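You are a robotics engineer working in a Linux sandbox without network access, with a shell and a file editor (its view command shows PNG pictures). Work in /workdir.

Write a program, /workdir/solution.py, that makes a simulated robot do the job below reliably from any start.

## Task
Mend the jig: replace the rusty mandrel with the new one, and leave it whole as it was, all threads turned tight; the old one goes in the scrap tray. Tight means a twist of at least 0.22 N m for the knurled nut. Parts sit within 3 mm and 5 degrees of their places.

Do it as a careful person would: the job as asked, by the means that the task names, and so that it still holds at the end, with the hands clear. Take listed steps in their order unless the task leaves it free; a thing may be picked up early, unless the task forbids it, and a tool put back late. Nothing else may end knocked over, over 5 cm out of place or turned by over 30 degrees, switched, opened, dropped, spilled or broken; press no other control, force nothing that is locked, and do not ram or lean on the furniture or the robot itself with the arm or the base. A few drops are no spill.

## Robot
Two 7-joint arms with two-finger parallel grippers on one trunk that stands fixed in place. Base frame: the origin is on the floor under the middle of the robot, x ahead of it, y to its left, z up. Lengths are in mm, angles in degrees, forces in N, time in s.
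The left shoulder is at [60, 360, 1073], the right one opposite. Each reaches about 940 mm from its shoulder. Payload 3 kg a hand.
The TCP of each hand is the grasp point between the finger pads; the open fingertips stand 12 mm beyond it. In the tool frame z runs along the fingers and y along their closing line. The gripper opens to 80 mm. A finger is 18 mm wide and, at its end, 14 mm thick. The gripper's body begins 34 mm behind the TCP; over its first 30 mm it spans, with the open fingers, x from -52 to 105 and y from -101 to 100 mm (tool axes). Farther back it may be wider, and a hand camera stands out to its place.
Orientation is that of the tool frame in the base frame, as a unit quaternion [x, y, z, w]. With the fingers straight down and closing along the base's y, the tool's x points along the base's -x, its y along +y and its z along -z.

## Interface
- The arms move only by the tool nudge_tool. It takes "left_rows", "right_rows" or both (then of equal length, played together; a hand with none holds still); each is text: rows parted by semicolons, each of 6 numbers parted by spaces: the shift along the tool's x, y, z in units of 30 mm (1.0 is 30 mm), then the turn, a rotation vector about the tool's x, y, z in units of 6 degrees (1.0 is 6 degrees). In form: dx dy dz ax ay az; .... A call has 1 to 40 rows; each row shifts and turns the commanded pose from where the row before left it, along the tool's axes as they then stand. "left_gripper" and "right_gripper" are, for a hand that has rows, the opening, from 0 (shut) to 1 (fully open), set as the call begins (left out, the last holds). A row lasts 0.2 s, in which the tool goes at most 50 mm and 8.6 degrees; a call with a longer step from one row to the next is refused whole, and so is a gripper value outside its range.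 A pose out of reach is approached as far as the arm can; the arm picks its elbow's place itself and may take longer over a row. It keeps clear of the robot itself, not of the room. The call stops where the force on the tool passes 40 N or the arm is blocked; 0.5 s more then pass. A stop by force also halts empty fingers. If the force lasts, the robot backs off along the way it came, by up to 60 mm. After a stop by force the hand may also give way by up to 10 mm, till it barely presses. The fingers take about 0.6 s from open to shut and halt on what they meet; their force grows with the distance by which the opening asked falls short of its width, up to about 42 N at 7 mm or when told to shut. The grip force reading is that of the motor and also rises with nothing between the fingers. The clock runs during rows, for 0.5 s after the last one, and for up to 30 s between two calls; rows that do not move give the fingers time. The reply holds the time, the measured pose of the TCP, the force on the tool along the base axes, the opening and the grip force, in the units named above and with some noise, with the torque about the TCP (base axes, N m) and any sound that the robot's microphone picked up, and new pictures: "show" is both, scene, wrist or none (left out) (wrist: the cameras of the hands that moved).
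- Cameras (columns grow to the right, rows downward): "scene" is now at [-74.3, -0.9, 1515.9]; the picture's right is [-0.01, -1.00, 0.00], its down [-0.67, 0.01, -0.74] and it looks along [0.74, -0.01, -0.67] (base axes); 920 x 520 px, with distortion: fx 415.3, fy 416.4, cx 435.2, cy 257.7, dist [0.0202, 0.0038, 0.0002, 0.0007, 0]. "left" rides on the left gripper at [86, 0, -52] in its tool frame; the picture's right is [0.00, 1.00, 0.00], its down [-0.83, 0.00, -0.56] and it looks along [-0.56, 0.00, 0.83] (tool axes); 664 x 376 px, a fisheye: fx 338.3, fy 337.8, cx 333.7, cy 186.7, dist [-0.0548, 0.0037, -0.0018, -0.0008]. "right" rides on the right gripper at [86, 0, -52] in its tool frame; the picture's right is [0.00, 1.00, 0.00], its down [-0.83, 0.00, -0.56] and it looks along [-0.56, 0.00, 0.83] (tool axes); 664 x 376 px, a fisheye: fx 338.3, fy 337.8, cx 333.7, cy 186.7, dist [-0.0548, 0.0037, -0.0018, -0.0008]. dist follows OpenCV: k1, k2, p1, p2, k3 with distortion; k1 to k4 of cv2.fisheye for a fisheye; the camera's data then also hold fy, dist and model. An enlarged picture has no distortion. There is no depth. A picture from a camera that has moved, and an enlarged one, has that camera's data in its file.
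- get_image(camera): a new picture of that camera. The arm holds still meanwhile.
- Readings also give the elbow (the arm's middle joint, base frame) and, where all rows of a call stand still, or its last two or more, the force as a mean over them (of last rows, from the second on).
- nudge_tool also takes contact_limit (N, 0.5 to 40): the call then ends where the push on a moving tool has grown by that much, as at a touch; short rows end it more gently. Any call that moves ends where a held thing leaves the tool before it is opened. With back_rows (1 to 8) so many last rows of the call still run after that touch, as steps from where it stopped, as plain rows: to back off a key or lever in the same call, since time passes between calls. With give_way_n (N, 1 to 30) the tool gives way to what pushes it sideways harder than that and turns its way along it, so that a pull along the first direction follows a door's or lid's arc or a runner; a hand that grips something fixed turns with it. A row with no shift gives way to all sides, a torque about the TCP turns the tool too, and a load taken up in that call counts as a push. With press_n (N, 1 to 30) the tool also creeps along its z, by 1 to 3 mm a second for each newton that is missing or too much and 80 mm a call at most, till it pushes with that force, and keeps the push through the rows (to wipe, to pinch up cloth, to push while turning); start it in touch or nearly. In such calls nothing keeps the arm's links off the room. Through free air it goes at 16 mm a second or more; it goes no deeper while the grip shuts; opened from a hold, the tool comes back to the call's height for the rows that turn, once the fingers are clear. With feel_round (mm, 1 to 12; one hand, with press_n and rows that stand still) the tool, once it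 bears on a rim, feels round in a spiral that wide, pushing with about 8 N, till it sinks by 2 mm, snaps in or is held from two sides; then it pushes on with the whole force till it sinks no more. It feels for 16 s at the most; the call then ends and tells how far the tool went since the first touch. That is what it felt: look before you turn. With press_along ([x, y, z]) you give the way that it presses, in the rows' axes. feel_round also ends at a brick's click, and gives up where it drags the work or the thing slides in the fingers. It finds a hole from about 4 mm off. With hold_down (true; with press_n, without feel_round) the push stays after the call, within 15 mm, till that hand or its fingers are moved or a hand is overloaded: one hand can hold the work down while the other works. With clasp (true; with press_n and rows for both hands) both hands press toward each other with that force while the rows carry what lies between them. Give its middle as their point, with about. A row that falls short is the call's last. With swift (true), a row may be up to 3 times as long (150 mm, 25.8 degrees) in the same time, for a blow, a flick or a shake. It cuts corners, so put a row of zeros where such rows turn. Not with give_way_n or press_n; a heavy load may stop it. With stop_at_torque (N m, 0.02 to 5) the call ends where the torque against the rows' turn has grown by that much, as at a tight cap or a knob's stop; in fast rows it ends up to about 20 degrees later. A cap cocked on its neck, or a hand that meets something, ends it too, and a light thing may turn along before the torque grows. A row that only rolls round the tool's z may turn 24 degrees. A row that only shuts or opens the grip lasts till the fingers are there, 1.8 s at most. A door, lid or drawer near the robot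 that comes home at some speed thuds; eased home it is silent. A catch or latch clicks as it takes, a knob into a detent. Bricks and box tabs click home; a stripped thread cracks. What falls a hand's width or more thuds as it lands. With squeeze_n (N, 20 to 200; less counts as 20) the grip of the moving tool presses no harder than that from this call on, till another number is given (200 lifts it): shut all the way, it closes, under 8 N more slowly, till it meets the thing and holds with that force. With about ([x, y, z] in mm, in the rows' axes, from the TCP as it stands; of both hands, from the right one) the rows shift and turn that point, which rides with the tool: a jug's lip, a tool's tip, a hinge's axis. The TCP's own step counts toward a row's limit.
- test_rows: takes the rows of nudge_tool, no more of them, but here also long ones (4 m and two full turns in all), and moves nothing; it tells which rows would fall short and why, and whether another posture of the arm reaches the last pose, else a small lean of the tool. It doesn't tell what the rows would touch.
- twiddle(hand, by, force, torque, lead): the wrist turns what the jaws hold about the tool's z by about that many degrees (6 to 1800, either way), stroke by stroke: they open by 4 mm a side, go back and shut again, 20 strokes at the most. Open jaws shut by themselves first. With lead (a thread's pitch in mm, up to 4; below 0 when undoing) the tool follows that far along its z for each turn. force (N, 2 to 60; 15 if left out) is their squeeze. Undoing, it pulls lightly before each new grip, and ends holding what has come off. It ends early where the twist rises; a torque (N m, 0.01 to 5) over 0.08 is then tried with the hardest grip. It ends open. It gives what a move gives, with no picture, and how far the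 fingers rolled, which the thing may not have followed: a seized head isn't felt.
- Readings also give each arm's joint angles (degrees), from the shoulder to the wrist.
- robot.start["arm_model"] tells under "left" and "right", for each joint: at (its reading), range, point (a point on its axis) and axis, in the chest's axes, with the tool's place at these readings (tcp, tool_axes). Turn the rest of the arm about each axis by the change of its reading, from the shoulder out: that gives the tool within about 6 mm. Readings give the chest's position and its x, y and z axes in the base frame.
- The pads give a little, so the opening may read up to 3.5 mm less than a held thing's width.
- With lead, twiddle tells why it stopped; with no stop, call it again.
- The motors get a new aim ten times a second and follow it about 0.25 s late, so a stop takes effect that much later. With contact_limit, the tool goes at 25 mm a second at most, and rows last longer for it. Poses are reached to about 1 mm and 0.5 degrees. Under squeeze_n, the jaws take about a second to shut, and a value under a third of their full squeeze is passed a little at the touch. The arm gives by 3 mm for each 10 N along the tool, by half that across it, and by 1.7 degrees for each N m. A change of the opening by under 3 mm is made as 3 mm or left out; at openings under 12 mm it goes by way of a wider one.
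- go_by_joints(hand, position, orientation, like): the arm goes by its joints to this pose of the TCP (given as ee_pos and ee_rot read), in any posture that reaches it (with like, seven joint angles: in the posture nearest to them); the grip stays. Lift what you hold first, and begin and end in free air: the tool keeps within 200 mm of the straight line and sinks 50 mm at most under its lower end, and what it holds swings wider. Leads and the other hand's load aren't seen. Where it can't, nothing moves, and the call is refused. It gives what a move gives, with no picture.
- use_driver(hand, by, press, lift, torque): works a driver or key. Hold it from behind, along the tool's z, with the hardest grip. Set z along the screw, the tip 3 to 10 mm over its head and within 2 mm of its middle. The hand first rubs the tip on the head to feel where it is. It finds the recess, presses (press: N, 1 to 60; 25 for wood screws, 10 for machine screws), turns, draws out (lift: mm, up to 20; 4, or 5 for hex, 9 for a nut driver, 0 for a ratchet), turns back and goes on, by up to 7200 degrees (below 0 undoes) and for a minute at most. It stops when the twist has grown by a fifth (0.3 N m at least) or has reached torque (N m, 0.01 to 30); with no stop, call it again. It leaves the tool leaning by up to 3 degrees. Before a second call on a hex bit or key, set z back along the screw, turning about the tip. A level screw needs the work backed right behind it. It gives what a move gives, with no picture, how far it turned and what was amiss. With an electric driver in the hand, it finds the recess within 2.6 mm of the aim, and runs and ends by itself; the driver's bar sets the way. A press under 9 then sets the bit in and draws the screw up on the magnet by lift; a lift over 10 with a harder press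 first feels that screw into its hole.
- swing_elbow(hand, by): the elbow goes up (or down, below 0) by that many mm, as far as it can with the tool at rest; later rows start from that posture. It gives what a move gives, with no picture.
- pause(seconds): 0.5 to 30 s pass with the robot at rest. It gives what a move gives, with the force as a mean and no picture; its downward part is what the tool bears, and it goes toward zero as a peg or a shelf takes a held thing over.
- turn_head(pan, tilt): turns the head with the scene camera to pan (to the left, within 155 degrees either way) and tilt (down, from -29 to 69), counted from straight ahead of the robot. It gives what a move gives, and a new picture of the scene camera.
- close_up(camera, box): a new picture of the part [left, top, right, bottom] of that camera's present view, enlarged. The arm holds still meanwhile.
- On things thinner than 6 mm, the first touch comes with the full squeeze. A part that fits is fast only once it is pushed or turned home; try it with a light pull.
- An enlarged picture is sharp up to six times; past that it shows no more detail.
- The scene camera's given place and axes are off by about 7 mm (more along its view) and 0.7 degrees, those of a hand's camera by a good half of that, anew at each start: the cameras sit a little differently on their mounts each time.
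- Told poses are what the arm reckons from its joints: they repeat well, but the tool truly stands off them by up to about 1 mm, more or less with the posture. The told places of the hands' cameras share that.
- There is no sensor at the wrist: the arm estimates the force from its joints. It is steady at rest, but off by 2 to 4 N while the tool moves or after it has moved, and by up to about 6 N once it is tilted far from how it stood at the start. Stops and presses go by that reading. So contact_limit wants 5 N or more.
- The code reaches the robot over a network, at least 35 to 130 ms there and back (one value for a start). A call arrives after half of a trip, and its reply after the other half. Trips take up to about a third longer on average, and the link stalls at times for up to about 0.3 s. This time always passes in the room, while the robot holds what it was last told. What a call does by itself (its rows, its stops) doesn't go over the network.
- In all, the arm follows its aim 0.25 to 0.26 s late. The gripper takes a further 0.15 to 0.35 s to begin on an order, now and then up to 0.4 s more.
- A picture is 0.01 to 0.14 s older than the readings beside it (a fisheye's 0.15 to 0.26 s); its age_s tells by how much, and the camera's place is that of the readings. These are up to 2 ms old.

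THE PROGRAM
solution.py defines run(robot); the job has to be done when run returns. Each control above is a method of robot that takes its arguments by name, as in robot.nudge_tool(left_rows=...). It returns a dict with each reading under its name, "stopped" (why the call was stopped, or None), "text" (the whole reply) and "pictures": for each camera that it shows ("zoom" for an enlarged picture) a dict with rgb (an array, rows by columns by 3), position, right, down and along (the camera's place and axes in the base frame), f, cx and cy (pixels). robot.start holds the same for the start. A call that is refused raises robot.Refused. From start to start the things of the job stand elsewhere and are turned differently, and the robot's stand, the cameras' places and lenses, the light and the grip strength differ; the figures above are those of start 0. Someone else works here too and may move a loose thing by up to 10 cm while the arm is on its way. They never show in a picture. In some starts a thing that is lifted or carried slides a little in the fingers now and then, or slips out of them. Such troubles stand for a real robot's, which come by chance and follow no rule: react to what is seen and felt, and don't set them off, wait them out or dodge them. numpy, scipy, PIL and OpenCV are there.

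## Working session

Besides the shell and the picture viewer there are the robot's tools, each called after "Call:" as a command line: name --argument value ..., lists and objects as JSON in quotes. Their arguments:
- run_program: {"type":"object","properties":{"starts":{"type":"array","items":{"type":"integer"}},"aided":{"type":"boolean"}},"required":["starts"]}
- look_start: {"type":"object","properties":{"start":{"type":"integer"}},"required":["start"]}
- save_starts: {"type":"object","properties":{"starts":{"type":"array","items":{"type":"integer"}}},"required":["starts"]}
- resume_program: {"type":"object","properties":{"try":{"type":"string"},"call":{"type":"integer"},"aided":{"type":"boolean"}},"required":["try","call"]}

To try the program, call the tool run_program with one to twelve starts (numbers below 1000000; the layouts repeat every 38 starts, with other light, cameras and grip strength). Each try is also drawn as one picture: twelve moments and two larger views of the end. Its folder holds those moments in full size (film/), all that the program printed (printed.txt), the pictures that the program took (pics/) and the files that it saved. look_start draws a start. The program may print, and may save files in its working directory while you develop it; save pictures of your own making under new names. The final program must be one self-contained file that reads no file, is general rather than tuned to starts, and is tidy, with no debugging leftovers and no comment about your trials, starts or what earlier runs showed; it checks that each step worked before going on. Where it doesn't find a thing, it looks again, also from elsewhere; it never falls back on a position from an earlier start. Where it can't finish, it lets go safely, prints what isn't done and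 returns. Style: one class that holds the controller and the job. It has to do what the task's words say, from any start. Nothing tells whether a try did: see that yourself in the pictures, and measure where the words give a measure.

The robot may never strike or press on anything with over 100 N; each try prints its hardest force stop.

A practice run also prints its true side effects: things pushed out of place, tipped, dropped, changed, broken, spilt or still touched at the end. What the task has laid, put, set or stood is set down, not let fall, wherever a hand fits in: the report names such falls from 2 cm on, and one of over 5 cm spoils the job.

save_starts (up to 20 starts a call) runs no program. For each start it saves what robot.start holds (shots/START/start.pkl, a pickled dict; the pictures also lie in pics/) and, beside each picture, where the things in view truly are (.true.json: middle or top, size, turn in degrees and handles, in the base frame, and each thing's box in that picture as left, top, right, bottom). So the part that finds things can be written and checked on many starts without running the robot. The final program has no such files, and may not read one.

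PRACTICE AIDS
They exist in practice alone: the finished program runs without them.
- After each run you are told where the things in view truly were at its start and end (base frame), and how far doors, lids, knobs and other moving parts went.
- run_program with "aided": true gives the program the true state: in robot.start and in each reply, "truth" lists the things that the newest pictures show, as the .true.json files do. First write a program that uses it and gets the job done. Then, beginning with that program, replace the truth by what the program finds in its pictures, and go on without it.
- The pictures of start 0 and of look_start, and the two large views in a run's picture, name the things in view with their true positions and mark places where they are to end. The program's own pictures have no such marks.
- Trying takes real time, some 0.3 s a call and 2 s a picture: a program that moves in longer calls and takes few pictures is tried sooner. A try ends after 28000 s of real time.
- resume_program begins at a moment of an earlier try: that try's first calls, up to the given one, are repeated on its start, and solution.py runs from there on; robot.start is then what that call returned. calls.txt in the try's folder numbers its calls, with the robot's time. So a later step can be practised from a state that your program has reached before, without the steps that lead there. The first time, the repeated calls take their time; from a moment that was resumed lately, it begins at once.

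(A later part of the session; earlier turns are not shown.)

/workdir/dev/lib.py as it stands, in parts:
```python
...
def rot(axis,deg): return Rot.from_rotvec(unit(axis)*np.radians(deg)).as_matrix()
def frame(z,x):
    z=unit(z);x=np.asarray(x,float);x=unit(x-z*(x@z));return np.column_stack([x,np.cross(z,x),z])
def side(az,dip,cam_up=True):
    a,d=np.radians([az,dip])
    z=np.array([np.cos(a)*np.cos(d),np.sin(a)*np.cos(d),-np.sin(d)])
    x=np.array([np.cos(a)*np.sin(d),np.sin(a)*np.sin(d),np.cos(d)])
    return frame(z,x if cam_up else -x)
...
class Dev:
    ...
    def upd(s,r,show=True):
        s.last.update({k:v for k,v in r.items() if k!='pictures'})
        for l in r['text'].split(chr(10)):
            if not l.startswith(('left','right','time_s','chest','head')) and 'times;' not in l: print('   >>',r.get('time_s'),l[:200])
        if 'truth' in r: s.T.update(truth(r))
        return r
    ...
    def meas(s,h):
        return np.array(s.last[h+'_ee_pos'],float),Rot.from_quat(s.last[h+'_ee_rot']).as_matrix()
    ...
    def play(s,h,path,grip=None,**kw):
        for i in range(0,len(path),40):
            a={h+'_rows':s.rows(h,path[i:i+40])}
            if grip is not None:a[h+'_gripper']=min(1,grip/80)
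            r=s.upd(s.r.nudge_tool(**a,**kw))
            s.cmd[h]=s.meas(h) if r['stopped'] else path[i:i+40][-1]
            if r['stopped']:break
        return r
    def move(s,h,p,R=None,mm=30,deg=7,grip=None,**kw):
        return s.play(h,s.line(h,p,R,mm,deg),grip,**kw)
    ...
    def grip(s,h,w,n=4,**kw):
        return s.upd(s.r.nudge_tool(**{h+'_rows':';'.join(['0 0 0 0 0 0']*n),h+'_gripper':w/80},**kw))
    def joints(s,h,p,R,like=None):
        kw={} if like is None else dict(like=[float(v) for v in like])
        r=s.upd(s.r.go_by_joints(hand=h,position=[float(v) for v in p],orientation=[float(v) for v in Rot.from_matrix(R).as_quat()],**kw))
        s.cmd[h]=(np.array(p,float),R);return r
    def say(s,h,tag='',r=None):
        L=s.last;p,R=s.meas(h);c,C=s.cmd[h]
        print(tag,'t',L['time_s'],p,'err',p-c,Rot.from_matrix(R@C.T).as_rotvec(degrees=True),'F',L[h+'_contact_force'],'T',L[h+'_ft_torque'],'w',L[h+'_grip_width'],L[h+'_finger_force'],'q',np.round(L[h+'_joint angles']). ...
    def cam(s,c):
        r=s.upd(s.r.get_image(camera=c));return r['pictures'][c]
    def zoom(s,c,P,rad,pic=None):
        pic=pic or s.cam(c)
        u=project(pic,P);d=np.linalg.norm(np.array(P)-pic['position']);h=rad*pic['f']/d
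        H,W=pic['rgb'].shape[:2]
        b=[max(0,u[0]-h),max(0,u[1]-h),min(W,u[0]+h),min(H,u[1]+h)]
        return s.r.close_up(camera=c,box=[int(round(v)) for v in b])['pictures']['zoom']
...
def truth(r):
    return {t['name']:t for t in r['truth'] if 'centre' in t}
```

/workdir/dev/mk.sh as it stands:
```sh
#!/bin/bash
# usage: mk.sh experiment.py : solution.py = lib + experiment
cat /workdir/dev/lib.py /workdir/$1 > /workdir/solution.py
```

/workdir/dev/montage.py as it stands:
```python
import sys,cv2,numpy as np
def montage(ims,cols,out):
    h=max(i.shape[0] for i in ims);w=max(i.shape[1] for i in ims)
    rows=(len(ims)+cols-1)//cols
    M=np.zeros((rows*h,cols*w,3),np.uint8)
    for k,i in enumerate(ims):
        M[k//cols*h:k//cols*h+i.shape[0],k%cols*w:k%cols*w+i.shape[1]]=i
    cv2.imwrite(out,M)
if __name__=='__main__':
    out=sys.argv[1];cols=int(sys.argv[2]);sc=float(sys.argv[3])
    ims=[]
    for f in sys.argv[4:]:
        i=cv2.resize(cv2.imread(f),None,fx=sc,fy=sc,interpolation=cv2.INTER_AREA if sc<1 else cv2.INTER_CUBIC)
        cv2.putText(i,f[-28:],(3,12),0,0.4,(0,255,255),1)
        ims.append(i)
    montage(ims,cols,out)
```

Call:
run_program --starts '[0,1,22]' --aided true

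```text
start 0: the program ran to its end; ended at 36 s after 31 calls; force stops 1, the hardest at 40 N; side effects: rol mandrel is still touched; picture: runs/014_start0/film.png
truly, at the start (base frame, mm): new mandrel middle [802.0, -197.0, 798.0], turned -68.0 degrees; paper rest middle [785.0, -30.0, 782.0], turned -90.0 degrees; knurled nut middle [785.0, -30.0, 764.0], turned -90.0 degrees; rusty mandrel middle [785.0, -30.0, 810.0], turned -90.0 degrees; scrap tray top [795.0, 173.0, 724.0], turned -55.0 degrees; scrap tray middle [795.0, 173.0, 735.0], turned -55.0 degrees; mandrel holder middle [830.0, -185.0, 735.0], turned -68.0 degrees
truly, at the end (base frame, mm): new mandrel middle [811.0, -205.0, 798.0], turned -54.0 degrees; paper rest middle [785.0, -30.0, 782.0], turned -90.0 degrees; knurled nut middle [785.0, -30.0, 764.0], turned -90.0 degrees; rusty mandrel middle [785.0, -30.0, 810.0], turned -90.0 degrees; scrap tray top [795.0, 173.0, 724.0], turned -55.0 degrees; mandrel holder middle [834.0, -190.0, 735.0], turned -65.0 degrees; scrap tray middle [795.0, 173.0, 735.0], turned -55.0 degrees; leaflet middle [1084.0, 107.0, 853.0], turned -101.0 degrees; top plate middle [680.0, 580.0, 732.0], turned -90.0 degrees
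s so far: 1, the hardest at 40 N
   >> 15.5 stops so far: 1, the hardest at 40 N
   >> 15.5 stopped in row 5 (right hand): the force on the tool changed by as much as was asked; the commanded pose now lies on the row's line, as far along as the tool got
[ 0. -0. -0.] [ 0.13 -0.12  9.7 ] [2.7, 3.0, -5.6] stopped in row 5 (right hand):
   >> 16.6 stops so far: 1, the hardest at 40 N
   >> 18.3 stops so far: 1, the hardest at 40 N
   >> 18.3 stopped in row 5 (right hand): the force on the tool changed by as much as was asked; the commanded pose now lies on the row's line, as far along as the tool got
[ 0.9 -0.5 -0. ] [ 0.53 -0.42 10.8 ] [1.6, 3.0, -5.6] stopped in row 5 (right hand):
   >> 19.3 stops so far: 1, the hardest at 40 N
   >> 21.3 stops so far: 1, the hardest at 40 N
   >> 21.3 stopped in row 5 (right hand): the force on the tool changed by as much as was asked; the commanded pose now lies on the row's line, as far along as the tool got
[ 1.8 -0.9 -0. ] [ 1.13 -0.62  4.5 ] [1.5, 2.8, -4.1] stopped in row 5 (right hand):
   >> 22.5 stops so far: 1, the hardest at 40 N
   >> 24.3 stops so far: 1, the hardest at 40 N
   >> 24.3 stopped in row 5 (right hand): the force on the tool changed by as much as was asked; the commanded pose now lies on the row's line, as far along as the tool got
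[ 2.7 -1.4 -0. ] [ 3.23 -1.52 10.2 ] [1.3, 2.5, -6.4] stopped in row 5 (right hand):
   >> 25.3 stops so far: 1, the hardest at 40 N
   >> 27.3 stops so far: 1, the hardest at 40 N
   >> 27.3 stopped in row 5 (right hand): the force on the tool changed by as much as was asked; the commanded pose now lies on the row's line, as far along as the tool got
[-1.8  0.9  0. ] [-1.67  0.78  3.9 ] [2.8, 0.8, -3.1] stopped in row 5 (right hand):
   >> 28.6 stops so far: 1, the hardest at 40 N
   >> 30.2 stops so far: 1, the hardest at 40 N
[ 0.5  0.9 -0. ] [0.43 1.08 4.9 ] [2.3, 3.4, -3.2] 
   >> 31.4 stops so far: 1, the hardest at 40 N
   >> 33.4 stops so far: 1, the hardest at 40 N
   >> 33.4 stopped in row 5 (right hand): the force on the tool changed by as much as was asked; the commanded pose now lies on the row's line, as far along as the tool got
[ 0.9  1.8 -0. ] [1.13 1.98 5.7 ] [3.5, -0.7, -4.3] stopped in row 5 (right hand):
   >> 34.6 stops so far: 1, the hardest at 40 N
   >> 36.2 stops so far: 1, the hardest at 40 N
[ 1.4  2.7 -0. ] [1.33 2.28 4.9 ] [3.6, 1.0, -2.7] 
   >> None taken
in [-14.9    5.55  16.56] [811.0, -205.0, 798.0] -54.0 4 w 0.0 F [3.6, 1.0, -2.7]

start 1: the program ran to its end; ended at 31 s after 31 calls; force stops 0; side effects: rol mandrel is still touched; picture: runs/014_start1/film.png
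truly, at the start (base frame, mm): new mandrel middle [659.0, -221.0, 798.0], turned -112.0 degrees; paper rest middle [735.0, -30.0, 782.0], turned -90.0 degrees; knurled nut middle [735.0, -30.0, 764.0], turned -90.0 degrees; rusty mandrel middle [735.0, -30.0, 810.0], turned -90.0 degrees; scrap tray top [748.0, 158.0, 724.0], turned -74.0 degrees; mandrel holder middle [686.0, -232.0, 735.0], turned -112.0 degrees; scrap tray middle [748.0, 158.0, 735.0], turned -74.0 degrees
truly, at the end (base frame, mm): new mandrel middle [659.0, -217.0, 816.0], turned -112.0 degrees; paper rest middle [735.0, -30.0, 782.0], turned -90.0 degrees; knurled nut middle [735.0, -30.0, 764.0], turned -90.0 degrees; rusty mandrel middle [735.0, -30.0, 810.0], turned -90.0 degrees; scrap tray top [748.0, 158.0, 724.0], turned -74.0 degrees; mandrel holder middle [687.0, -232.0, 735.0], turned -112.0 degrees; leaflet middle [1007.0, -145.0, 853.0], turned -80.0 degrees; scrap tray middle [748.0, 158.0, 735.0], turned -74.0 degrees; top plate middle [630.0, 580.0, 732.0], turned -90.0 degrees; catch tray middle [745.0, 535.0, 731.0], turned -90.0 degrees
': [720.0, 745.0]}, {'name': 'catch tray', 'centre': [745.0, 535.0, 731.0], 'size': [55.0, 50.0, 22.0], 'yaw': -90.0, 'tilt': 0, 'foot_top_z': [720.0, 742.0]}], 'pictures': {}}
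pre t 6.4 [ 620.5 -202.1  928. ] err [-0.42 -0.45 -1.27] [-0.06 -0.05 -0.1 ] F [0.3, -1.1, 0.8] T [0.05, 0.12, -0.04] w 79.9 0.0 q [ -52   66   82  138 -139   97  119] 
   >> None taken
at t 10.2 [ 656.9 -220.4  808.9] err [ 0.32 -0.63 -0.37] [-0.15 -0.02 -0.16] F [-0.7, -1.3, 1.6] T [0.08, 0.09, 0.03] w 40.0 0.0 q [ -48   82   68  128 -158   95  117] 
   >> None taken
grip [ 9.47 -0.15  5.48] [658.0, -221.0, 798.0] -112.0 0 w 8.3 F [-0.5, -1.3, 1.6] 
   >> None taken
lift [ 9.51 -0.1   6.82] [659.0, -221.0, 823.0] -112.0 0 w 8.3 F [0.7, -1.1, -1.5] 
   >> None taken
[ 0. -0. -0.] [0.02 0.07 3.73] [1.0, -2.1, 1.0] 
[ 0.9 -0.5 -0. ] [ 1.32 -0.13  3.53] [1.1, -1.6, 0.2] 
   >> 20.5 stopped in row 4 (right hand): the force on the tool changed by as much as was asked; the commanded pose now lies on the row's line, as far along as the tool got
[ 1.8 -0.9 -0. ] [ 2.12 -1.13 17.33] [-0.2, -2.0, 0.0] stopped in row 4 (right hand):
   >> 22.6 stopped in row 4 (right hand): the force on the tool changed by as much as was asked; the commanded pose now lies on the row's line, as far along as the tool got
[ 2.7 -1.4 -0. ] [ 2.52 -1.03 17.53] [-0.1, 0.0, 0.2] stopped in row 4 (right hand):
   >> 24.9 stopped in row 4 (right hand): the force on the tool changed by as much as was asked; the commanded pose now lies on the row's line, as far along as the tool got
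[-1.8  0.9  0. ] [-1.38  0.27 17.53] [0.7, -1.8, 0.6] stopped in row 4 (right hand):
   >> 26.9 stopped in row 4 (right hand): the force on the tool changed by as much as was asked; the commanded pose now lies on the row's line, as far along as the tool got
[ 0.5  0.9 -0. ] [ 0.02  1.57 17.53] [-0.5, -0.7, 0.1] stopped in row 4 (right hand):
   >> 29.0 stopped in row 4 (right hand): the force on the tool changed by as much as was asked; the commanded pose now lies on the row's line, as far along as the tool got
[ 0.9  1.8 -0. ] [ 1.22  1.37 17.73] [0.7, -1.3, 0.3] stopped in row 4 (right hand):
   >> 30.9 stopped in row 4 (right hand): the force on the tool changed by as much as was asked; the commanded pose now lies on the row's line, as far along as the tool got
[ 1.4  2.7 -0. ] [ 1.22  3.27 17.63] [0.1, -0.2, 0.4] stopped in row 4 (right hand):
   >> None taken
in [9.33 0.09 5.78] [659.0, -217.0, 816.0] -112.0 2 w 8.3 F [0.1, -0.2, 0.4]

start 22: the program ran to its end; ended at 47 s after 40 calls; force stops 0; side effects: rol rest is still touched; picture: runs/014_start22/film.png
truly, at the start (base frame, mm): new mandrel middle [661.0, -192.0, 798.0], turned -122.0 degrees; paper rest middle [785.0, -80.0, 782.0], turned -90.0 degrees; knurled nut middle [785.0, -80.0, 764.0], turned -90.0 degrees; rusty mandrel middle [785.0, -80.0, 810.0], turned -90.0 degrees; scrap tray top [758.0, 209.0, 724.0], turned -77.0 degrees; scrap tray middle [758.0, 209.0, 735.0], turned -77.0 degrees; mandrel holder middle [687.0, -208.0, 735.0], turned -122.0 degrees; top plate middle [680.0, 530.0, 732.0], turned -90.0 degrees; catch tray middle [795.0, 485.0, 731.0], turned -90.0 degrees
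truly, at the end (base frame, mm): new mandrel middle [661.0, -192.0, 798.0], turned -122.0 degrees; paper rest middle [786.0, -82.0, 798.0], turned -90.0 degrees; knurled nut middle [785.0, -80.0, 764.0], turned -90.0 degrees; rusty mandrel middle [785.0, -80.0, 810.0], turned -90.0 degrees; scrap tray top [758.0, 209.0, 724.0], turned -77.0 degrees; mandrel holder middle [687.0, -208.0, 735.0], turned -122.0 degrees; leaflet middle [1046.0, -17.0, 853.0], turned -106.0 degrees; scrap tray middle [758.0, 209.0, 735.0], turned -77.0 degrees
] [610.0, -21.0, 738.0] -90.0 0 w 39.5 F [-1.4, 1.8, 1.1] 
   >> 20.3 stopped in row 4 (left hand): the force on the tool changed by as much as was asked; the commanded pose now lies on the row's line, as far along as the tool got
   >> None taken
down [-38.06   0.18  28.66] [611.0, -21.0, 726.0] -90.0 0 w 39.5 F [-0.9, 0.7, 2.0] 
 t 20.3 [610.7  25.6 735.9] err [0. 0. 0.] [0. 0. 0.] F [-0.9, 0.7, 2.0] T [-0.08, -0.15, -0.08] w 39.5 43.0 q [ 10  48  21 108  27  17 -92] 
   >> None taken
   >> None taken
off [ -5.64   0.19 100.82] [610.0, -21.0, 726.0] -90.0 0 w 61.5 F [-0.7, 0.0, 0.5] 
   >> None taken
re [-38.63   0.31  28.64] [610.0, -20.0, 896.0] -90.0 0 w 39.5 F [-1.2, 0.6, -0.2] 
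   >> None taken
over [-39.17   0.18  28.4 ] [785.0, -81.0, 804.0] -90.0 0 w 39.5 F [-0.8, 1.4, 0.8] 
   >> 35.4 stopped in row 4 (left hand): the force on the tool changed by as much as was asked; the commanded pose now lies on the row's line, as far along as the tool got
[0, 0, 0] [ 0.  -0.6 16.4] [-0.6, 1.3, 3.1] stopped in row 4 (left hand): the force on the too
   >> 37.4 stopped in row 4 (left hand): the force on the tool changed by as much as was asked; the commanded pose now lies on the row's line, as far along as the tool got
[1, 0, 0] [ 0.5  0.6 14.9] [-0.3, 1.0, 0.7] stopped in row 4 (left hand): the force on the too
   >> 39.6 stopped in row 4 (left hand): the force on the tool changed by as much as was asked; the commanded pose now lies on the row's line, as far along as the tool got
[2, 0, 0] [ 1.9 -0.3 16.3] [-3.1, 0.2, 1.7] stopped in row 4 (left hand): the force on the too
   >> 41.8 stopped in row 4 (left hand): the force on the tool changed by as much as was asked; the commanded pose now lies on the row's line, as far along as the tool got
[0, 1, 0] [ 0.9  0.9 15.8] [-1.6, 1.2, 2.6] stopped in row 4 (left hand): the force on the too
   >> 45.0 stopped in row 7 (left hand): the force on the tool changed by as much as was asked; the commanded pose now lies on the row's line, as far along as the tool got
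[0, 2, 0] [-0.3  1.6  0.4] [-2.5, -0.1, 2.9] stopped in row 7 (left hand): the force on the too
   >> 47.1 stopped in row 4 (left hand): the force on the tool changed by as much as was asked; the commanded pose now lies on the row's line, as far along as the tool got
[0, -2, 0] [ 0.6 -0.6 16.5] [-0.6, 0.6, 1.8] stopped in row 4 (left hand): the force on the too
   >> None taken
on [-38.73   0.21  29.1 ] [786.0, -82.0, 798.0] -90.0 1 w 39.5 F [-0.6, 0.6, 1.8]
```

```bash
cd /workdir; sed -i "s/if not l.startswith(('left','right','time_s','chest','head')) and 'times;' not in l:/if not l.startswith(('left','right','time_s','chest','head','taken','stops so')) and 'times;' not in l and 'changed by as much' not in l:/" dev/lib.py; grep -v "None taken\|stops so" runs/014_start0/printed.txt | head -12 | cut -c1-330; grep -v "None taken" runs/014_start1/printed.txt | head -1 | cut -c1-600;  grep -v "None taken" runs/014_start22/printed.txt | head -5 | cut -c1-250; ls runs/014_start0/pics runs/014_start22/pics | grep zoom.png
```

```text
{'stopped': None, 'text': 'every row is in reach', 'every row is in reach': '', 'truth': [{'name': 'new mandrel', 'centre': [802.0, -197.0, 798.0], 'size': [18.0, 18.0, 132.0], 'yaw': -68.0, 'tilt': 0, 'foot_top_z': [732.0, 864.0]}, {'name': 'paper rest', 'centre': [785.0, -30.0, 782.0], 'size': [128.0, 40.0, 12.0], 'yaw': -90.0
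pre t 6.4 [ 762.4 -175.4  927.6] err [ 0.28  0.74 -0.4 ] [ 0.   -0.    0.28] F [0.5, -0.5, -4.8] T [-0.48, -0.86, -0.41] w 80.1 0.1 q [  43   41  -20  104 -114   61  -26] 
   >> 9.4 stopped in row 4 (right hand): the force on the tool passed its limit at 40 N (the readings are from after the stop); the commanded pose is now the measured one
at t 9.4 [ 777.6 -184.6  808.6] err [0. 0. 0.] [0. 0. 0.] F [1.0, 0.1, -4.4] T [-0.41, -0.96, -0.53] w 40.0 0.1 q [  40   58  -18   94 -114   62  -19] stopped in row 4 (right hand): the force on the tool passed its limit at 40 N (the reading
grip [-10.84   1.12  28.38] [802.0, -197.0, 798.0] -68.0 0 w 0.0 F [3.5, 0.9, -5.7] 
lift [-34.52   1.83  12.68] [808.0, -200.0, 799.0] -68.0 7 w 0.0 F [2.0, 3.0, -7.9] 
   >> 15.5 stopped in row 5 (right hand): the force on the tool changed by as much as was asked; the commanded pose now lies on the row's line, as far along as the tool got
[ 0. -0. -0.] [ 0.13 -0.12  9.7 ] [2.7, 3.0, -5.6] stopped in row 5 (right hand):
   >> 18.3 stopped in row 5 (right hand): the force on the tool changed by as much as was asked; the commanded pose now lies on the row's line, as far along as the tool got
[ 0.9 -0.5 -0. ] [ 0.53 -0.42 10.8 ] [1.6, 3.0, -5.6] stopped in row 5 (right hand):
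   >> 21.3 stopped in row 5 (right hand): the force on the tool changed by as much as was asked; the commanded pose now lies on the row's line, as far along as the tool got
[ 1.8 -0.9 -0. ] [ 1.13 -0.62  4.5 ] [1.5, 2.8, -4.1] stopped in row 5 (right hand):
{'stopped': None, 'text': 'every row is in reach', 'every row is in reach': '', 'truth': [{'name': 'new mandrel', 'centre': [659.0, -221.0, 798.0], 'size': [18.0, 18.0, 132.0], 'yaw': -112.0, 'tilt': 0, 'foot_top_z': [732.0, 864.0]}, {'name': 'paper rest', 'centre': [735.0, -30.0, 782.0], 'size': [128.0, 40.0, 12.0], 'yaw': -90.0, 'tilt': 0, 'foot_top_z': [776.0, 788.0]}, {'name': 'knurled nut', 'centre': [735.0, -30.0, 764.0], 'size': [35.0, 35.0, 16.0], 'yaw': -90.0, 'tilt': 0, 'foot_top_z': [756.0, 772.0]}, {'name': 'rusty mandrel', 'centre': [735.0, -30.0, 810.0], 'size': [18.0, 18.0, 132.
at t 9.0 [784.8 -33.8 792.1] err [-0.2  0.2  0.6] [-0.15 -0.14  0.11] F [-2.0, 1.6, 2.8] T [-0.16, -0.29, -0.1] w 62.0 0.0 q [ 18  73  14  47  13  51 -76] 
grip [-37.79  -0.05  28.65] [785.0, -80.0, 782.0] -90.0 0 w 39.5 F [-1.6, 1.0, 3.1] 
lift [-38.27   0.55  28.4 ] [785.0, -81.0, 897.0] -90.0 0 w 39.5 F [-1.7, 0.6, 0.0] 
low [-38.49  -0.58  28.66] [610.0, -21.0, 738.0] -90.0 0 w 39.5 F [-1.4, 1.8, 1.1] 
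   >> 20.3 stopped in row 4 (left hand): the force on the tool changed by as much as was asked; the commanded pose now lies on the row's line, as far along as the tool got
008_zoom.png
015_zoom.png
018_zoom.png
```

View /workdir/runs/014_start0/film.png

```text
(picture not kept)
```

```bash
cd /workdir; cat runs/014_start22/calls.txt | tr '\n' ';' | cut -c1-1200; echo; ls runs/014_start22/pics runs/014_start1/pics | grep png | tr '\n' ' '; python dev/montage.py dev/m.png 3 0.8 runs/005_start0/pics/{003,022,024}_zoom.png runs/014_start22/pics/{013_left,018_zoom,021_left}.png  runs/014_start1/pics/{007_zoom,012_right,014_zoom}.png 2>&1 | tail -1
```

```text
1 1.8 s nudge_tool;2 2.9 s turn_head;3 6.5 s nudge_tool;4 7.8 s nudge_tool;5 9.0 s nudge_tool;6 10.8 s nudge_tool;7 10.8 s get_image;8 13.2 s nudge_tool;9 13.3 s get_image;10 16.0 s nudge_tool;11 18.6 s nudge_tool;12 18.7 s get_image;13 20.3 s nudge_tool;14 20.4 s get_image;15 20.5 s get_image;16 20.6 s close_up;17 21.8 s nudge_tool;18 23.0 s nudge_tool;19 23.1 s get_image;20 24.3 s nudge_tool;21 25.3 s nudge_tool;22 27.2 s nudge_tool;23 29.0 s nudge_tool;24 29.1 s get_image;25 31.1 s nudge_tool;26 33.1 s nudge_tool;27 33.1 s get_image;28 33.9 s nudge_tool;29 35.4 s nudge_tool;30 36.1 s nudge_tool;31 37.4 s nudge_tool;32 38.2 s nudge_tool;33 39.6 s nudge_tool;34 40.4 s nudge_tool;35 41.8 s nudge_tool;36 42.6 s nudge_tool;37 45.0 s nudge_tool;38 45.7 s nudge_tool;39 47.1 s nudge_tool;40 47.2 s get_image;

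000_left.png 000_right.png 000_scene.png 002_scene.png 007_right.png 008_zoom.png 011_right.png 013_right.png 014_scene.png 015_zoom.png 035_right.png 000_left.png 000_right.png 000_scene.png 002_scene.png 008_left.png 010_left.png 014_left.png 016_left.png 017_scene.png 018_zoom.png 021_left.png 027_left.png 031_left.png 046_left.png 
```

```bash
cd /workdir; python dev/montage.py dev/m.png 3 0.8 runs/005_start0/pics/{003,022,024}_zoom.png runs/014_start22/pics/{008_left,021_left,031_left}.png  runs/014_start1/pics/{008_zoom,013_right}.png runs/014_start22/pics/046_left.png
```

```text
(no output)
```

View /workdir/dev/m.png

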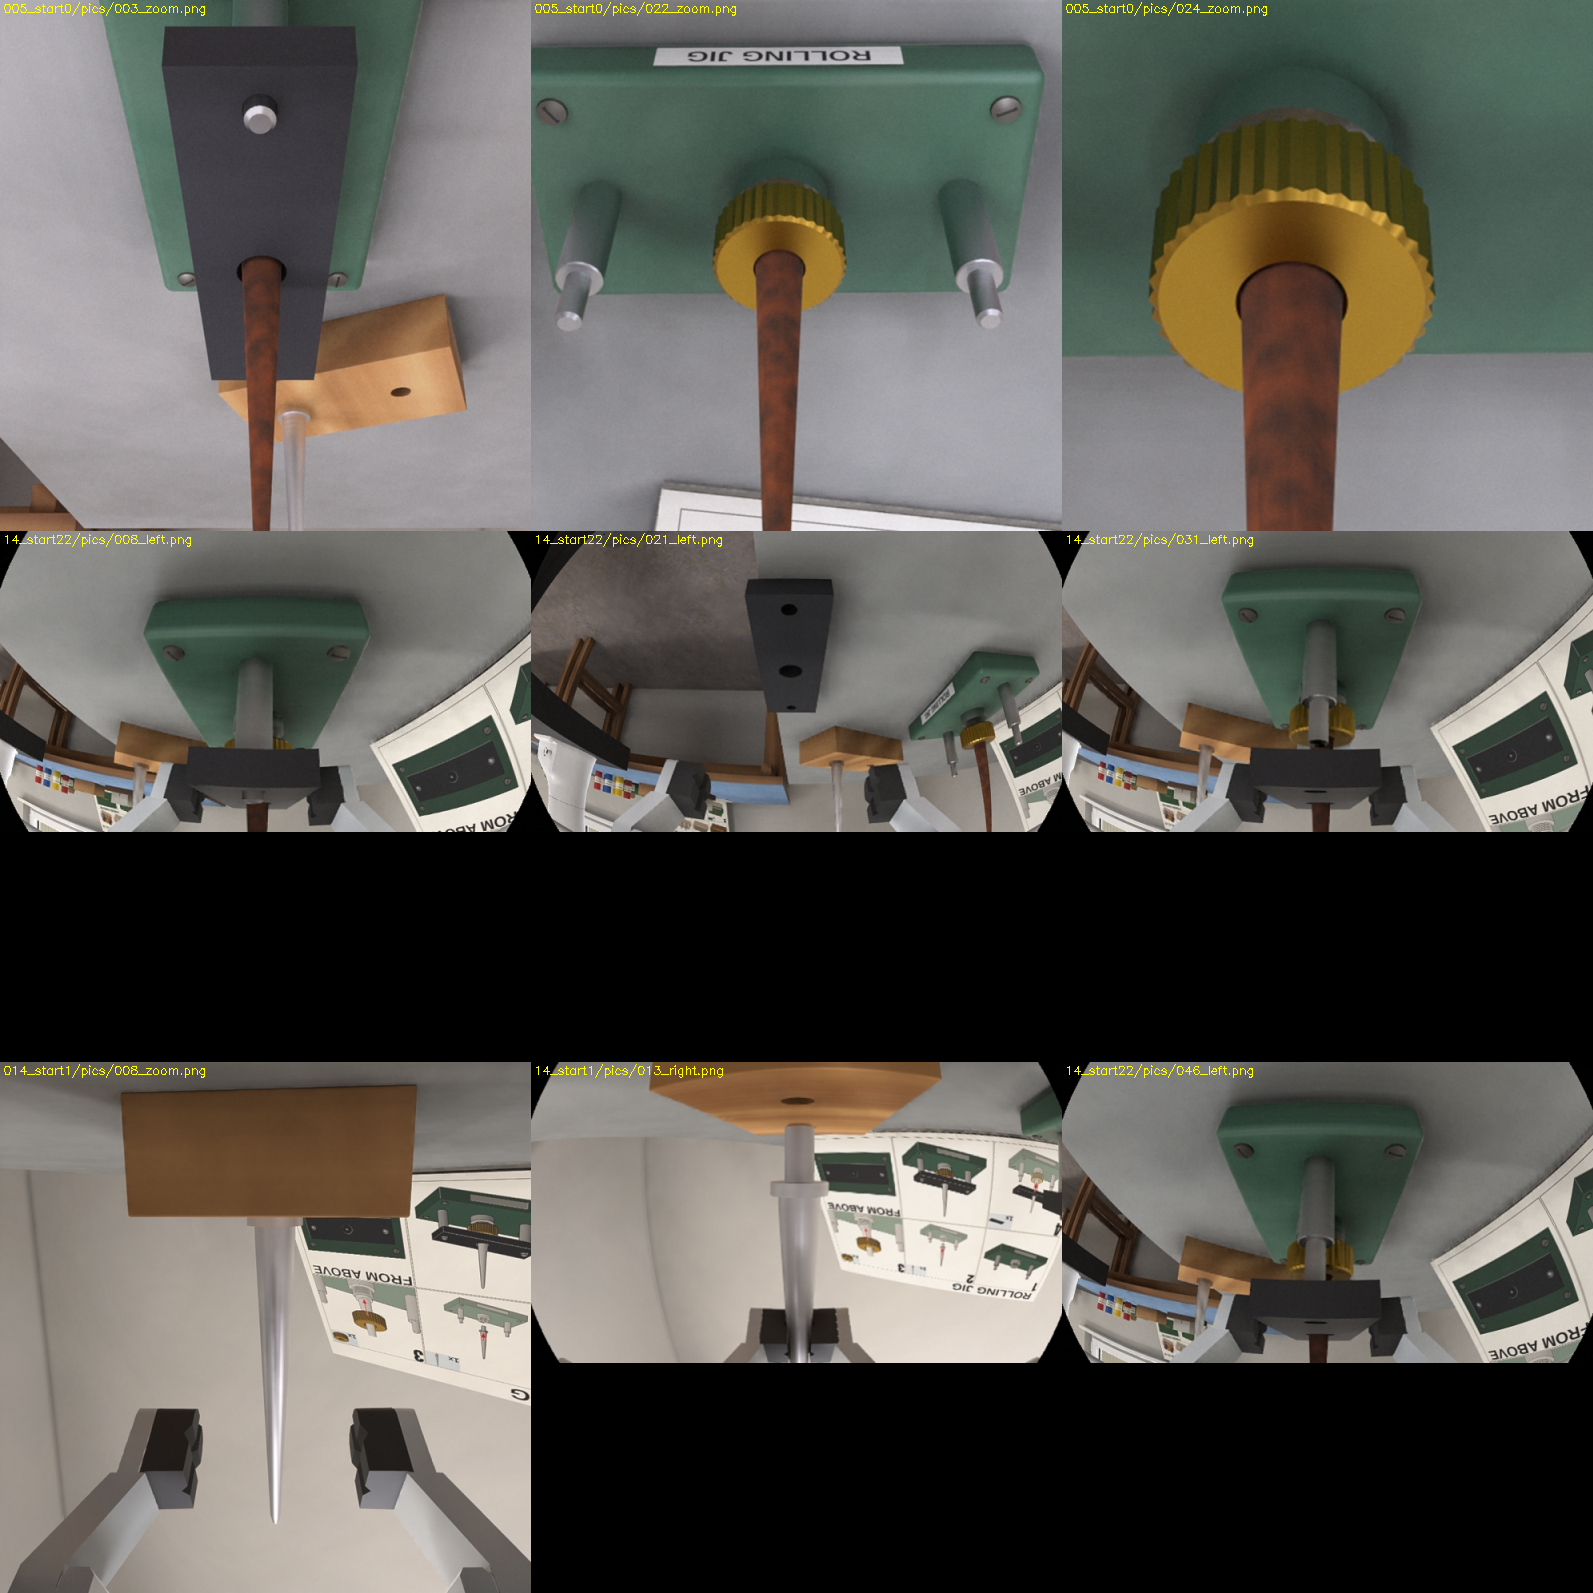

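```bash
cd /workdir; cat > dev/e12.py <<'E'
def run(robot):
    d=Dev(robot);h='left';J=np.array([785,-80,764.])
    th=np.radians(25);R=frame([0,-np.sin(th),-np.cos(th)],[0,1,0]);G=J+[0,46.8,12+15.5]
    def show(tag):
        t0=d.last['time_s'];L=dict(d.last);d.cam(h);p,Q=d.meas(h);t=d.T['paper rest']
        print(tag,t0,p-G,'rest',t['centre'],t['yaw'],t['tilt'],'F',L[h+'_contact_force'],(L['stopped'] or '')[:150])
    for mode in ('feel','give'):
      for off,yaw in (([0,-2,0],0),([1.5,0,0],0),([-1.5,1,0],0),([0,0,0],0.8)):
        d.cmd[h]=d.meas(h);Q=rot([0,0,1],yaw)@R;d.move(h,G+[0,0,18]+off,Q,mm=8)
        if mode=='feel':
            d.upd(robot.nudge_tool(left_rows='0 0 0 0 0 0;0 0 0 0 0 0',press_n=10,feel_round=4,press_along=[float(v) for v in Q.T@[0,0,-1]]))
        else:
            d.move(h,G+off+[0,0,11],mm=1,give_way_n=2)
        show(mode+str(off)+str(yaw))
E
dev/mk.sh dev/e12.py
```

```text
(no output)
```

Call:
resume_program --try "014_start22" --call 27 --aided true

```text
start 22: the program ran to its end; ended at 69 s after 24 calls; force stops 0; side effects: rol rest is still touched; picture: runs/015_start22/film.png
truly, at the start (base frame, mm): new mandrel middle [661.0, -192.0, 798.0], turned -122.0 degrees; paper rest middle [785.0, -80.0, 782.0], turned -90.0 degrees; knurled nut middle [785.0, -80.0, 764.0], turned -90.0 degrees; rusty mandrel middle [785.0, -80.0, 810.0], turned -90.0 degrees; scrap tray top [758.0, 209.0, 724.0], turned -77.0 degrees; scrap tray middle [758.0, 209.0, 735.0], turned -77.0 degrees; mandrel holder middle [687.0, -208.0, 735.0], turned -122.0 degrees; top plate middle [680.0, 530.0, 732.0], turned -90.0 degrees; catch tray middle [795.0, 485.0, 731.0], turned -90.0 degrees
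truly, at the end (base frame, mm): new mandrel middle [661.0, -192.0, 798.0], turned -122.0 degrees; paper rest middle [785.0, -80.0, 795.0], turned -89.0 degrees; knurled nut middle [785.0, -80.0, 764.0], turned -90.0 degrees; rusty mandrel middle [785.0, -80.0, 810.0], turned -90.0 degrees; scrap tray top [758.0, 209.0, 724.0], turned -77.0 degrees; mandrel holder middle [687.0, -208.0, 735.0], turned -122.0 degrees; scrap tray middle [758.0, 209.0, 735.0], turned -77.0 degrees; leaflet middle [1046.0, -17.0, 853.0], turned -106.0 degrees
   >> 39.3 the left tool went since the first touch: [-0.6, 1.6, -16.0]
   >> 39.3 stopped in row 2 (left hand): it sank and bears again, or is held from two sides; the commanded pose is now the measured one
feel[0, -2, 0]0 39.3 [ 0.  -0.1  0.5] rest [785.0, -81.0, 782.0] -90.0 0 F [-2.2, 0.0, 2.3] stopped in row 2 (left hand): it sank and bears again, or is held from two sides; the commanded pose is now the measured one
   >> 44.7 the left tool went since the first touch: [-1.4, 0.8, -16.0]
   >> 44.7 stopped in row 2 (left hand): it sank and bears again, or is held from two sides; the commanded pose is now the measured one
feel[1.5, 0, 0]0 44.7 [0.4 0.6 0.6] rest [785.0, -80.0, 782.0] -90.0 0 F [-1.8, -0.8, 2.5] stopped in row 2 (left hand): it sank and bears again, or is held from two sides; the commanded pose is now the measured one
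   >> 52.1 the left tool went since the first touch: [1.1, -1.0, 0.0]
   >> 52.1 stopped in row 2 (left hand): it sank and bears again, or is held from two sides; the commanded pose is now the measured one
feel[-1.5, 1, 0]0 52.1 [ 0.3 -0.1  0.4] rest [785.0, -81.0, 782.0] -90.0 1 F [-7.8, 1.9, 2.9] stopped in row 2 (left hand): it sank and bears again, or is held from two sides; the commanded pose is now the measured one
   >> 57.4 the left tool went since the first touch: [-0.5, 1.7, -11.3]
   >> 57.4 stopped in row 2 (left hand): it sank and bears again, or is held from two sides; the commanded pose is now the measured one
feel[0, 0, 0]0.8 57.4 [0.3 1.3 4.4] rest [786.0, -80.0, 792.0] -89.0 7 F [-1.1, 0.1, 3.7] stopped in row 2 (left hand): it sank and bears again, or is held from two sides; the commanded pose is now the measured one
give[0, -2, 0]0 60.4 [ 0.9 -1.4 16.8] rest [786.0, -82.0, 800.0] -90.0 2 F [-2.2, 2.4, 7.9] 
give[1.5, 0, 0]0 63.3 [ 1.4 -1.3 16.8] rest [787.0, -82.0, 800.0] -90.0 2 F [-6.1, 0.5, 17.0] 
give[-1.5, 1, 0]0 66.2 [-0.5  0.7  2.6] rest [784.0, -80.0, 787.0] -90.0 3 F [5.1, -2.4, 5.5] 
give[0, 0, 0]0.8 69.3 [-0.6  1.  10.8] rest [785.0, -80.0, 795.0] -89.0 3 F [3.9, -0.6, 1.6]
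```

```bash
cd /workdir; cat > dev/e13.py <<'E'
def run(robot):
    d=Dev(robot);J=np.array([785,-80,764.]);h='left'
    def at(az,dz=0,back=0,left=0):
        R=side(az,20);a=np.radians(az);f=np.array([np.cos(a),np.sin(a),0])
        return J+[0,0,3+dz]-f*(3+back)+R[:,1]*-left,R
    def arc(a,b,step,dz=0):
        n=int(np.ceil(abs(b-a)/step));return [at(a+(b-a)*k/n,dz) for k in range(1,n+1)]
    def nut():
        d.cam(h);t=truth(d.last)['knurled nut'];print('   nut',t['centre'],t['yaw'],t['tilt'])
    def sync(): d.cmd[h]=d.meas(h)
    print(side(0,20)[:,1])
    d.move(h,[600,60,960],mm=45)
    A=-11
    d.joints(h,*at(A,140,45),like=[35,62,0,80,-135,40,-35]);d.say(h,'pre');d.zoom(h,J,100)
    d.move(h,*at(A,0,42),grip=42);d.say(h,'front');d.zoom(h,J,50)
    d.move(h,*at(A),mm=8,contact_limit=10);d.say(h,'in');d.grip(h,0,1);d.play(h,arc(A,5,2));d.say(h,'stroke');nut()
    d.grip(h,42,1);d.move(h,*at(A));d.move(h,*at(A,-3,36));d.grip(h,5,4);sync();b=29.3
    for k in range(4):
        sync();L=16;dz=-3+k*1.5
        c=[at(A,dz,b-3,L),at(A,dz,b-3,L),at(A,dz,b-3,.5*L),at(A,dz,b-3,-.3*L),at(A,dz,b-3,-L),at(A,dz,b+4,-L),at(A,dz,b+4,0),at(A,dz,b+4,L)]
        d.play(h,([at(A,dz,b+4,L)] if k==0 else [])+c*5 if k else [at(A,dz,b+4,L)]+c*4);d.say(h,'roll');nut()
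    d.move(h,*at(A,6,36));d.grip(h,42,4);d.move(h,*at(A,6),mm=10);d.grip(h,0,1);d.move(h,*at(A,14),mm=2,contact_limit=7);d.say(h,'pull');nut()
    if d.last['stopped']:return
    d.move(h,*at(A,132),mm=15);nut();d.say(h,'up')
    p,R=at(A,132);d.move(h,p+[-100,300,0]);d.say(h,'aside');d.cam('scene')
E
dev/mk.sh dev/e13.py
```

```text
(no output)
```

Call:
resume_program --try "014_start22" --call 19 --aided true

```text
start 22: the program ran to its end; ended at 80 s after 33 calls; force stops 3, the hardest at 48 N; side effects: rol nut is still touched; picture: runs/016_start22/film.png
truly, at the start (base frame, mm): new mandrel middle [661.0, -192.0, 798.0], turned -122.0 degrees; paper rest middle [785.0, -80.0, 782.0], turned -90.0 degrees; knurled nut middle [785.0, -80.0, 764.0], turned -90.0 degrees; rusty mandrel middle [785.0, -80.0, 810.0], turned -90.0 degrees; scrap tray top [758.0, 209.0, 724.0], turned -77.0 degrees; scrap tray middle [758.0, 209.0, 735.0], turned -77.0 degrees; mandrel holder middle [687.0, -208.0, 735.0], turned -122.0 degrees; top plate middle [680.0, 530.0, 732.0], turned -90.0 degrees; catch tray middle [795.0, 485.0, 731.0], turned -90.0 degrees
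truly, at the end (base frame, mm): new mandrel middle [661.0, -192.0, 798.0], turned -122.0 degrees; paper rest middle [610.0, -21.0, 726.0], turned -90.0 degrees; knurled nut middle [785.0, -80.0, 770.0], turned -131.0 degrees; rusty mandrel middle [785.0, -80.0, 810.0], turned -90.0 degrees; mandrel holder middle [687.0, -208.0, 735.0], turned -122.0 degrees; leaflet middle [1046.0, -17.0, 853.0], turned -106.0 degrees; scrap tray middle [758.0, 209.0, 735.0], turned -77.0 degrees
 -23] 
in t 33.3 [781.9 -79.2 767.7] err [-0.16  0.23  0.7 ] [-0.21  0.15 -0.08] F [-2.8, 1.8, 0.4] T [0.15, -0.11, -0.13] w 41.5 0.0 q [  37   72   -8   59 -130   25  -32] 
stroke t 37.2 [781.4 -80.7 767.9] err [-0.61 -0.44  0.9 ] [-0.16  0.13  0.21] F [-0.9, 0.0, 1.6] T [-0.15, -0.04, -0.1] w 35.5 43.4 q [  38   73   -4   58 -106   39  -48] 
   nut [785.0, -80.0, 764.0] -75.0 0
roll t 50.2 [752.3 -57.6 763.5] err [-0.12 -0.23 -0.5 ] [-0.3  -0.1   0.01] F [-1.5, -0.2, -0.7] T [0.25, -0.34, 0.05] w 4.8 0.1 q [  41   65  -11   73 -137   29  -20] 
   nut [785.0, -80.0, 765.0] -85.0 0
roll t 58.9 [752.5 -56.9 766.1] err [0.08 0.47 0.6 ] [ 0.01  0.13 -0.21] F [-1.5, -0.5, -0.6] T [0.25, -0.24, 0.09] w 4.8 0.1 q [  41   64  -12   73 -136   28  -20] 
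   nut [785.0, -80.0, 767.0] 8.0 0
roll t 67.6 [752.1 -57.3 766.4] err [-0.32  0.07 -0.6 ] [ 0.04  0.13 -0.05] F [-1.8, -1.3, -0.4] T [0.31, -0.27, 0.11] w 4.8 0.1 q [  42   64  -12   73 -136   28  -20] 
   nut [785.0, -80.0, 769.0] 98.0 0
   >> 70.9 stopped in row 13 (left hand): the force on the tool passed its limit at 40 N (the readings are from after the stop); the commanded pose is now the measured one
roll t 70.9 [753.9 -73.  769.4] err [0. 0. 0.] [0. 0. 0.] F [-3.5, 2.1, 0.6] T [0.19, -0.16, -0.1] w 4.8 0.3 q [  42   66  -12   70 -133   27  -24] stopped in row 13 (left hand): the force on the tool passed its limit at 40 N (the reading
   nut [785.0, -80.0, 770.0] -127.0 0
pull t 78.1 [782.  -80.2 772.7] err [0. 0. 0.] [0. 0. 0.] F [-3.7, 1.1, 0.8] T [0.27, -0.15, -0.11] w 35.0 42.6 q [  39   71  -12   60 -127   23  -31] stopped in row 3 (left hand): the force on the tool changed by as much as was asked; the c
   nut [785.0, -80.0, 770.0] -127.0 0
   >> 79.3 stopped in row 3 (left hand): the force on the tool passed its limit at 40 N (the readings are from after the stop); the commanded pose is now the measured one
   nut [785.0, -80.0, 770.0] -131.0 0
up t 79.3 [780.9 -80.  773.2] err [0. 0. 0.] [0. 0. 0.] F [0.5, -0.1, -2.3] T [0.27, -0.12, -0.19] w 34.5 41.2 q [  39   71  -12   60 -127   23  -32] 
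   >> 80.2 stopped in row 2 (left hand): the force on the tool passed its limit at 48 N (the readings are from after the stop); the commanded pose is now the measured one
aside t 80.2 [780.6 -79.9 773.3] err [0. 0. 0.] [0. 0. 0.] F [-1.0, -1.8, -0.4] T [0.27, -0.19, -0.12] w 34.5 41.4 q [  39   71  -12   60 -128   22  -31] stopped in row 2 (left hand): the force on the tool passed its limit at 48 N (the readings
```

```bash
cd /workdir; cat runs/016_start22/calls.txt | tail -24 | tr '\n' ';'; ls runs/016_start22/pics | grep png | tr '\n' ' '; head -3 runs/016_start22/printed.txt | cut -c1-250; python dev/montage.py dev/m.png 3 0.8 $(ls runs/016_start22/pics/*.png | tail -12 | head -9); cat dev/e7.py | sed -n 1,60p
```

```text
29 37.2 s nudge_tool;30 37.3 s get_image;31 39.0 s nudge_tool;32 40.2 s nudge_tool;33 41.2 s nudge_tool;34 43.0 s nudge_tool;35 50.2 s nudge_tool;36 50.3 s get_image;37 58.9 s nudge_tool;38 59.0 s get_image;39 67.6 s nudge_tool;40 67.7 s get_image;41 70.9 s nudge_tool;42 71.0 s get_image;43 71.8 s nudge_tool;44 73.8 s nudge_tool;45 75.2 s nudge_tool;46 76.9 s nudge_tool;47 78.1 s nudge_tool;48 78.2 s get_image;49 79.3 s nudge_tool;50 79.3 s get_image;51 80.2 s nudge_tool;52 80.3 s get_image;023_left.png 027_left.png 028_zoom.png 031_left.png 032_zoom.png 037_left.png 045_left.png 048_left.png 051_left.png 053_left.png 060_left.png 063_left.png 065_scene.png [ 0. -1.  0.]
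pre t 28.9 [738.4 -71.1 907.3] err [ 0.52 -0.26  0.3 ] [-0.14  0.14 -0.18] F [-1.5, 3.0, -0.8] T [0.16, -0.15, -0.24] w 61.5 0.1 q [  43   46  -12   85 -129   24  -31] 
front t 30.9 [741.1 -71.1 767.4] err [0.27 0.31 0.4 ] [-0.18  0.15  0.07] F [-1.7, 0.2, 1.0] T [0.28, 0.04, 0.01] w 41.5 0.1 q [  41   63   -9   75 -135   31  -23] 
import time
def run(robot):
    d=Dev(robot);J=np.array([785,-30,764.]);h='right'
    def at(az,dz=0,back=0,left=0):
        R=side(az,20);a=np.radians(az);f=np.array([np.cos(a),np.sin(a),0])
        return J+[0,left,3+dz]-f*(3+back),R
    def arc(a,b,step,dz=0):
        n=int(np.ceil(abs(b-a)/step));return [at(a+(b-a)*k/n,dz) for k in range(1,n+1)]
    def nut():
        d.cam(h);t=truth(d.last)['knurled nut'];print('   nut',t['centre'],t['yaw'],t['tilt'],'real',round(time.time()-t0));return t['centre'][2]-764
    def sync(): d.cmd[h]=d.meas(h)
    t0=time.time();b=29.3
    d.move(h,*at(0,4,34),grip=46);d.grip(h,46,1)
    d.move(h,*at(0,4),mm=10);d.grip(h,0,1);d.say(h,'shut');d.zoom(h,J,40)
    d.move(h,*at(0,14),mm=2,contact_limit=10);d.say(h,'up');nut()
    d.move(h,*at(0,130),mm=15);d.say(h,'up');nut()
    d.zoom('scene',J+[0,0,50],80)
    d.zoom(h,J+[0,0,120],40)
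    d.move(h,*at(0,130,60));d.zoom(h,J,50);d.move(h,*at(0,130))
    d.move(h,*at(0,25),mm=15);d.say(h,'down');nut()
    d.move(h,*at(0,0),mm=2,contact_limit=7);d.say(h,'down');dz=nut()
    d.grip(h,44,1);sync();nut()
    d.move(h,*at(0,2,36));d.grip(h,5,1)
    for k in range(5):
        de,L=3,-16
        i=b-de;o=b+4;z=dz-3
        cyc=[at(0,z,i,L),at(0,z,i,L*0.5),at(0,z,i,-L*0.3),at(0,z,i,-L),at(0,z,o,-L),at(0,z,o,0),at(0,z,o,L)]
        sync()
        d.play(h,[at(0,z,o,L)]+cyc*5);d.say(h,'tips');dz=nut()
    d.move(h,*at(0,dz,36));d.grip(h,42,1);d.move(h,*at(6,dz),mm=10);d.grip(h,0,1);d.say(h,'shut');nut()
    r=robot.pause(seconds=1);print(r['text'])
```

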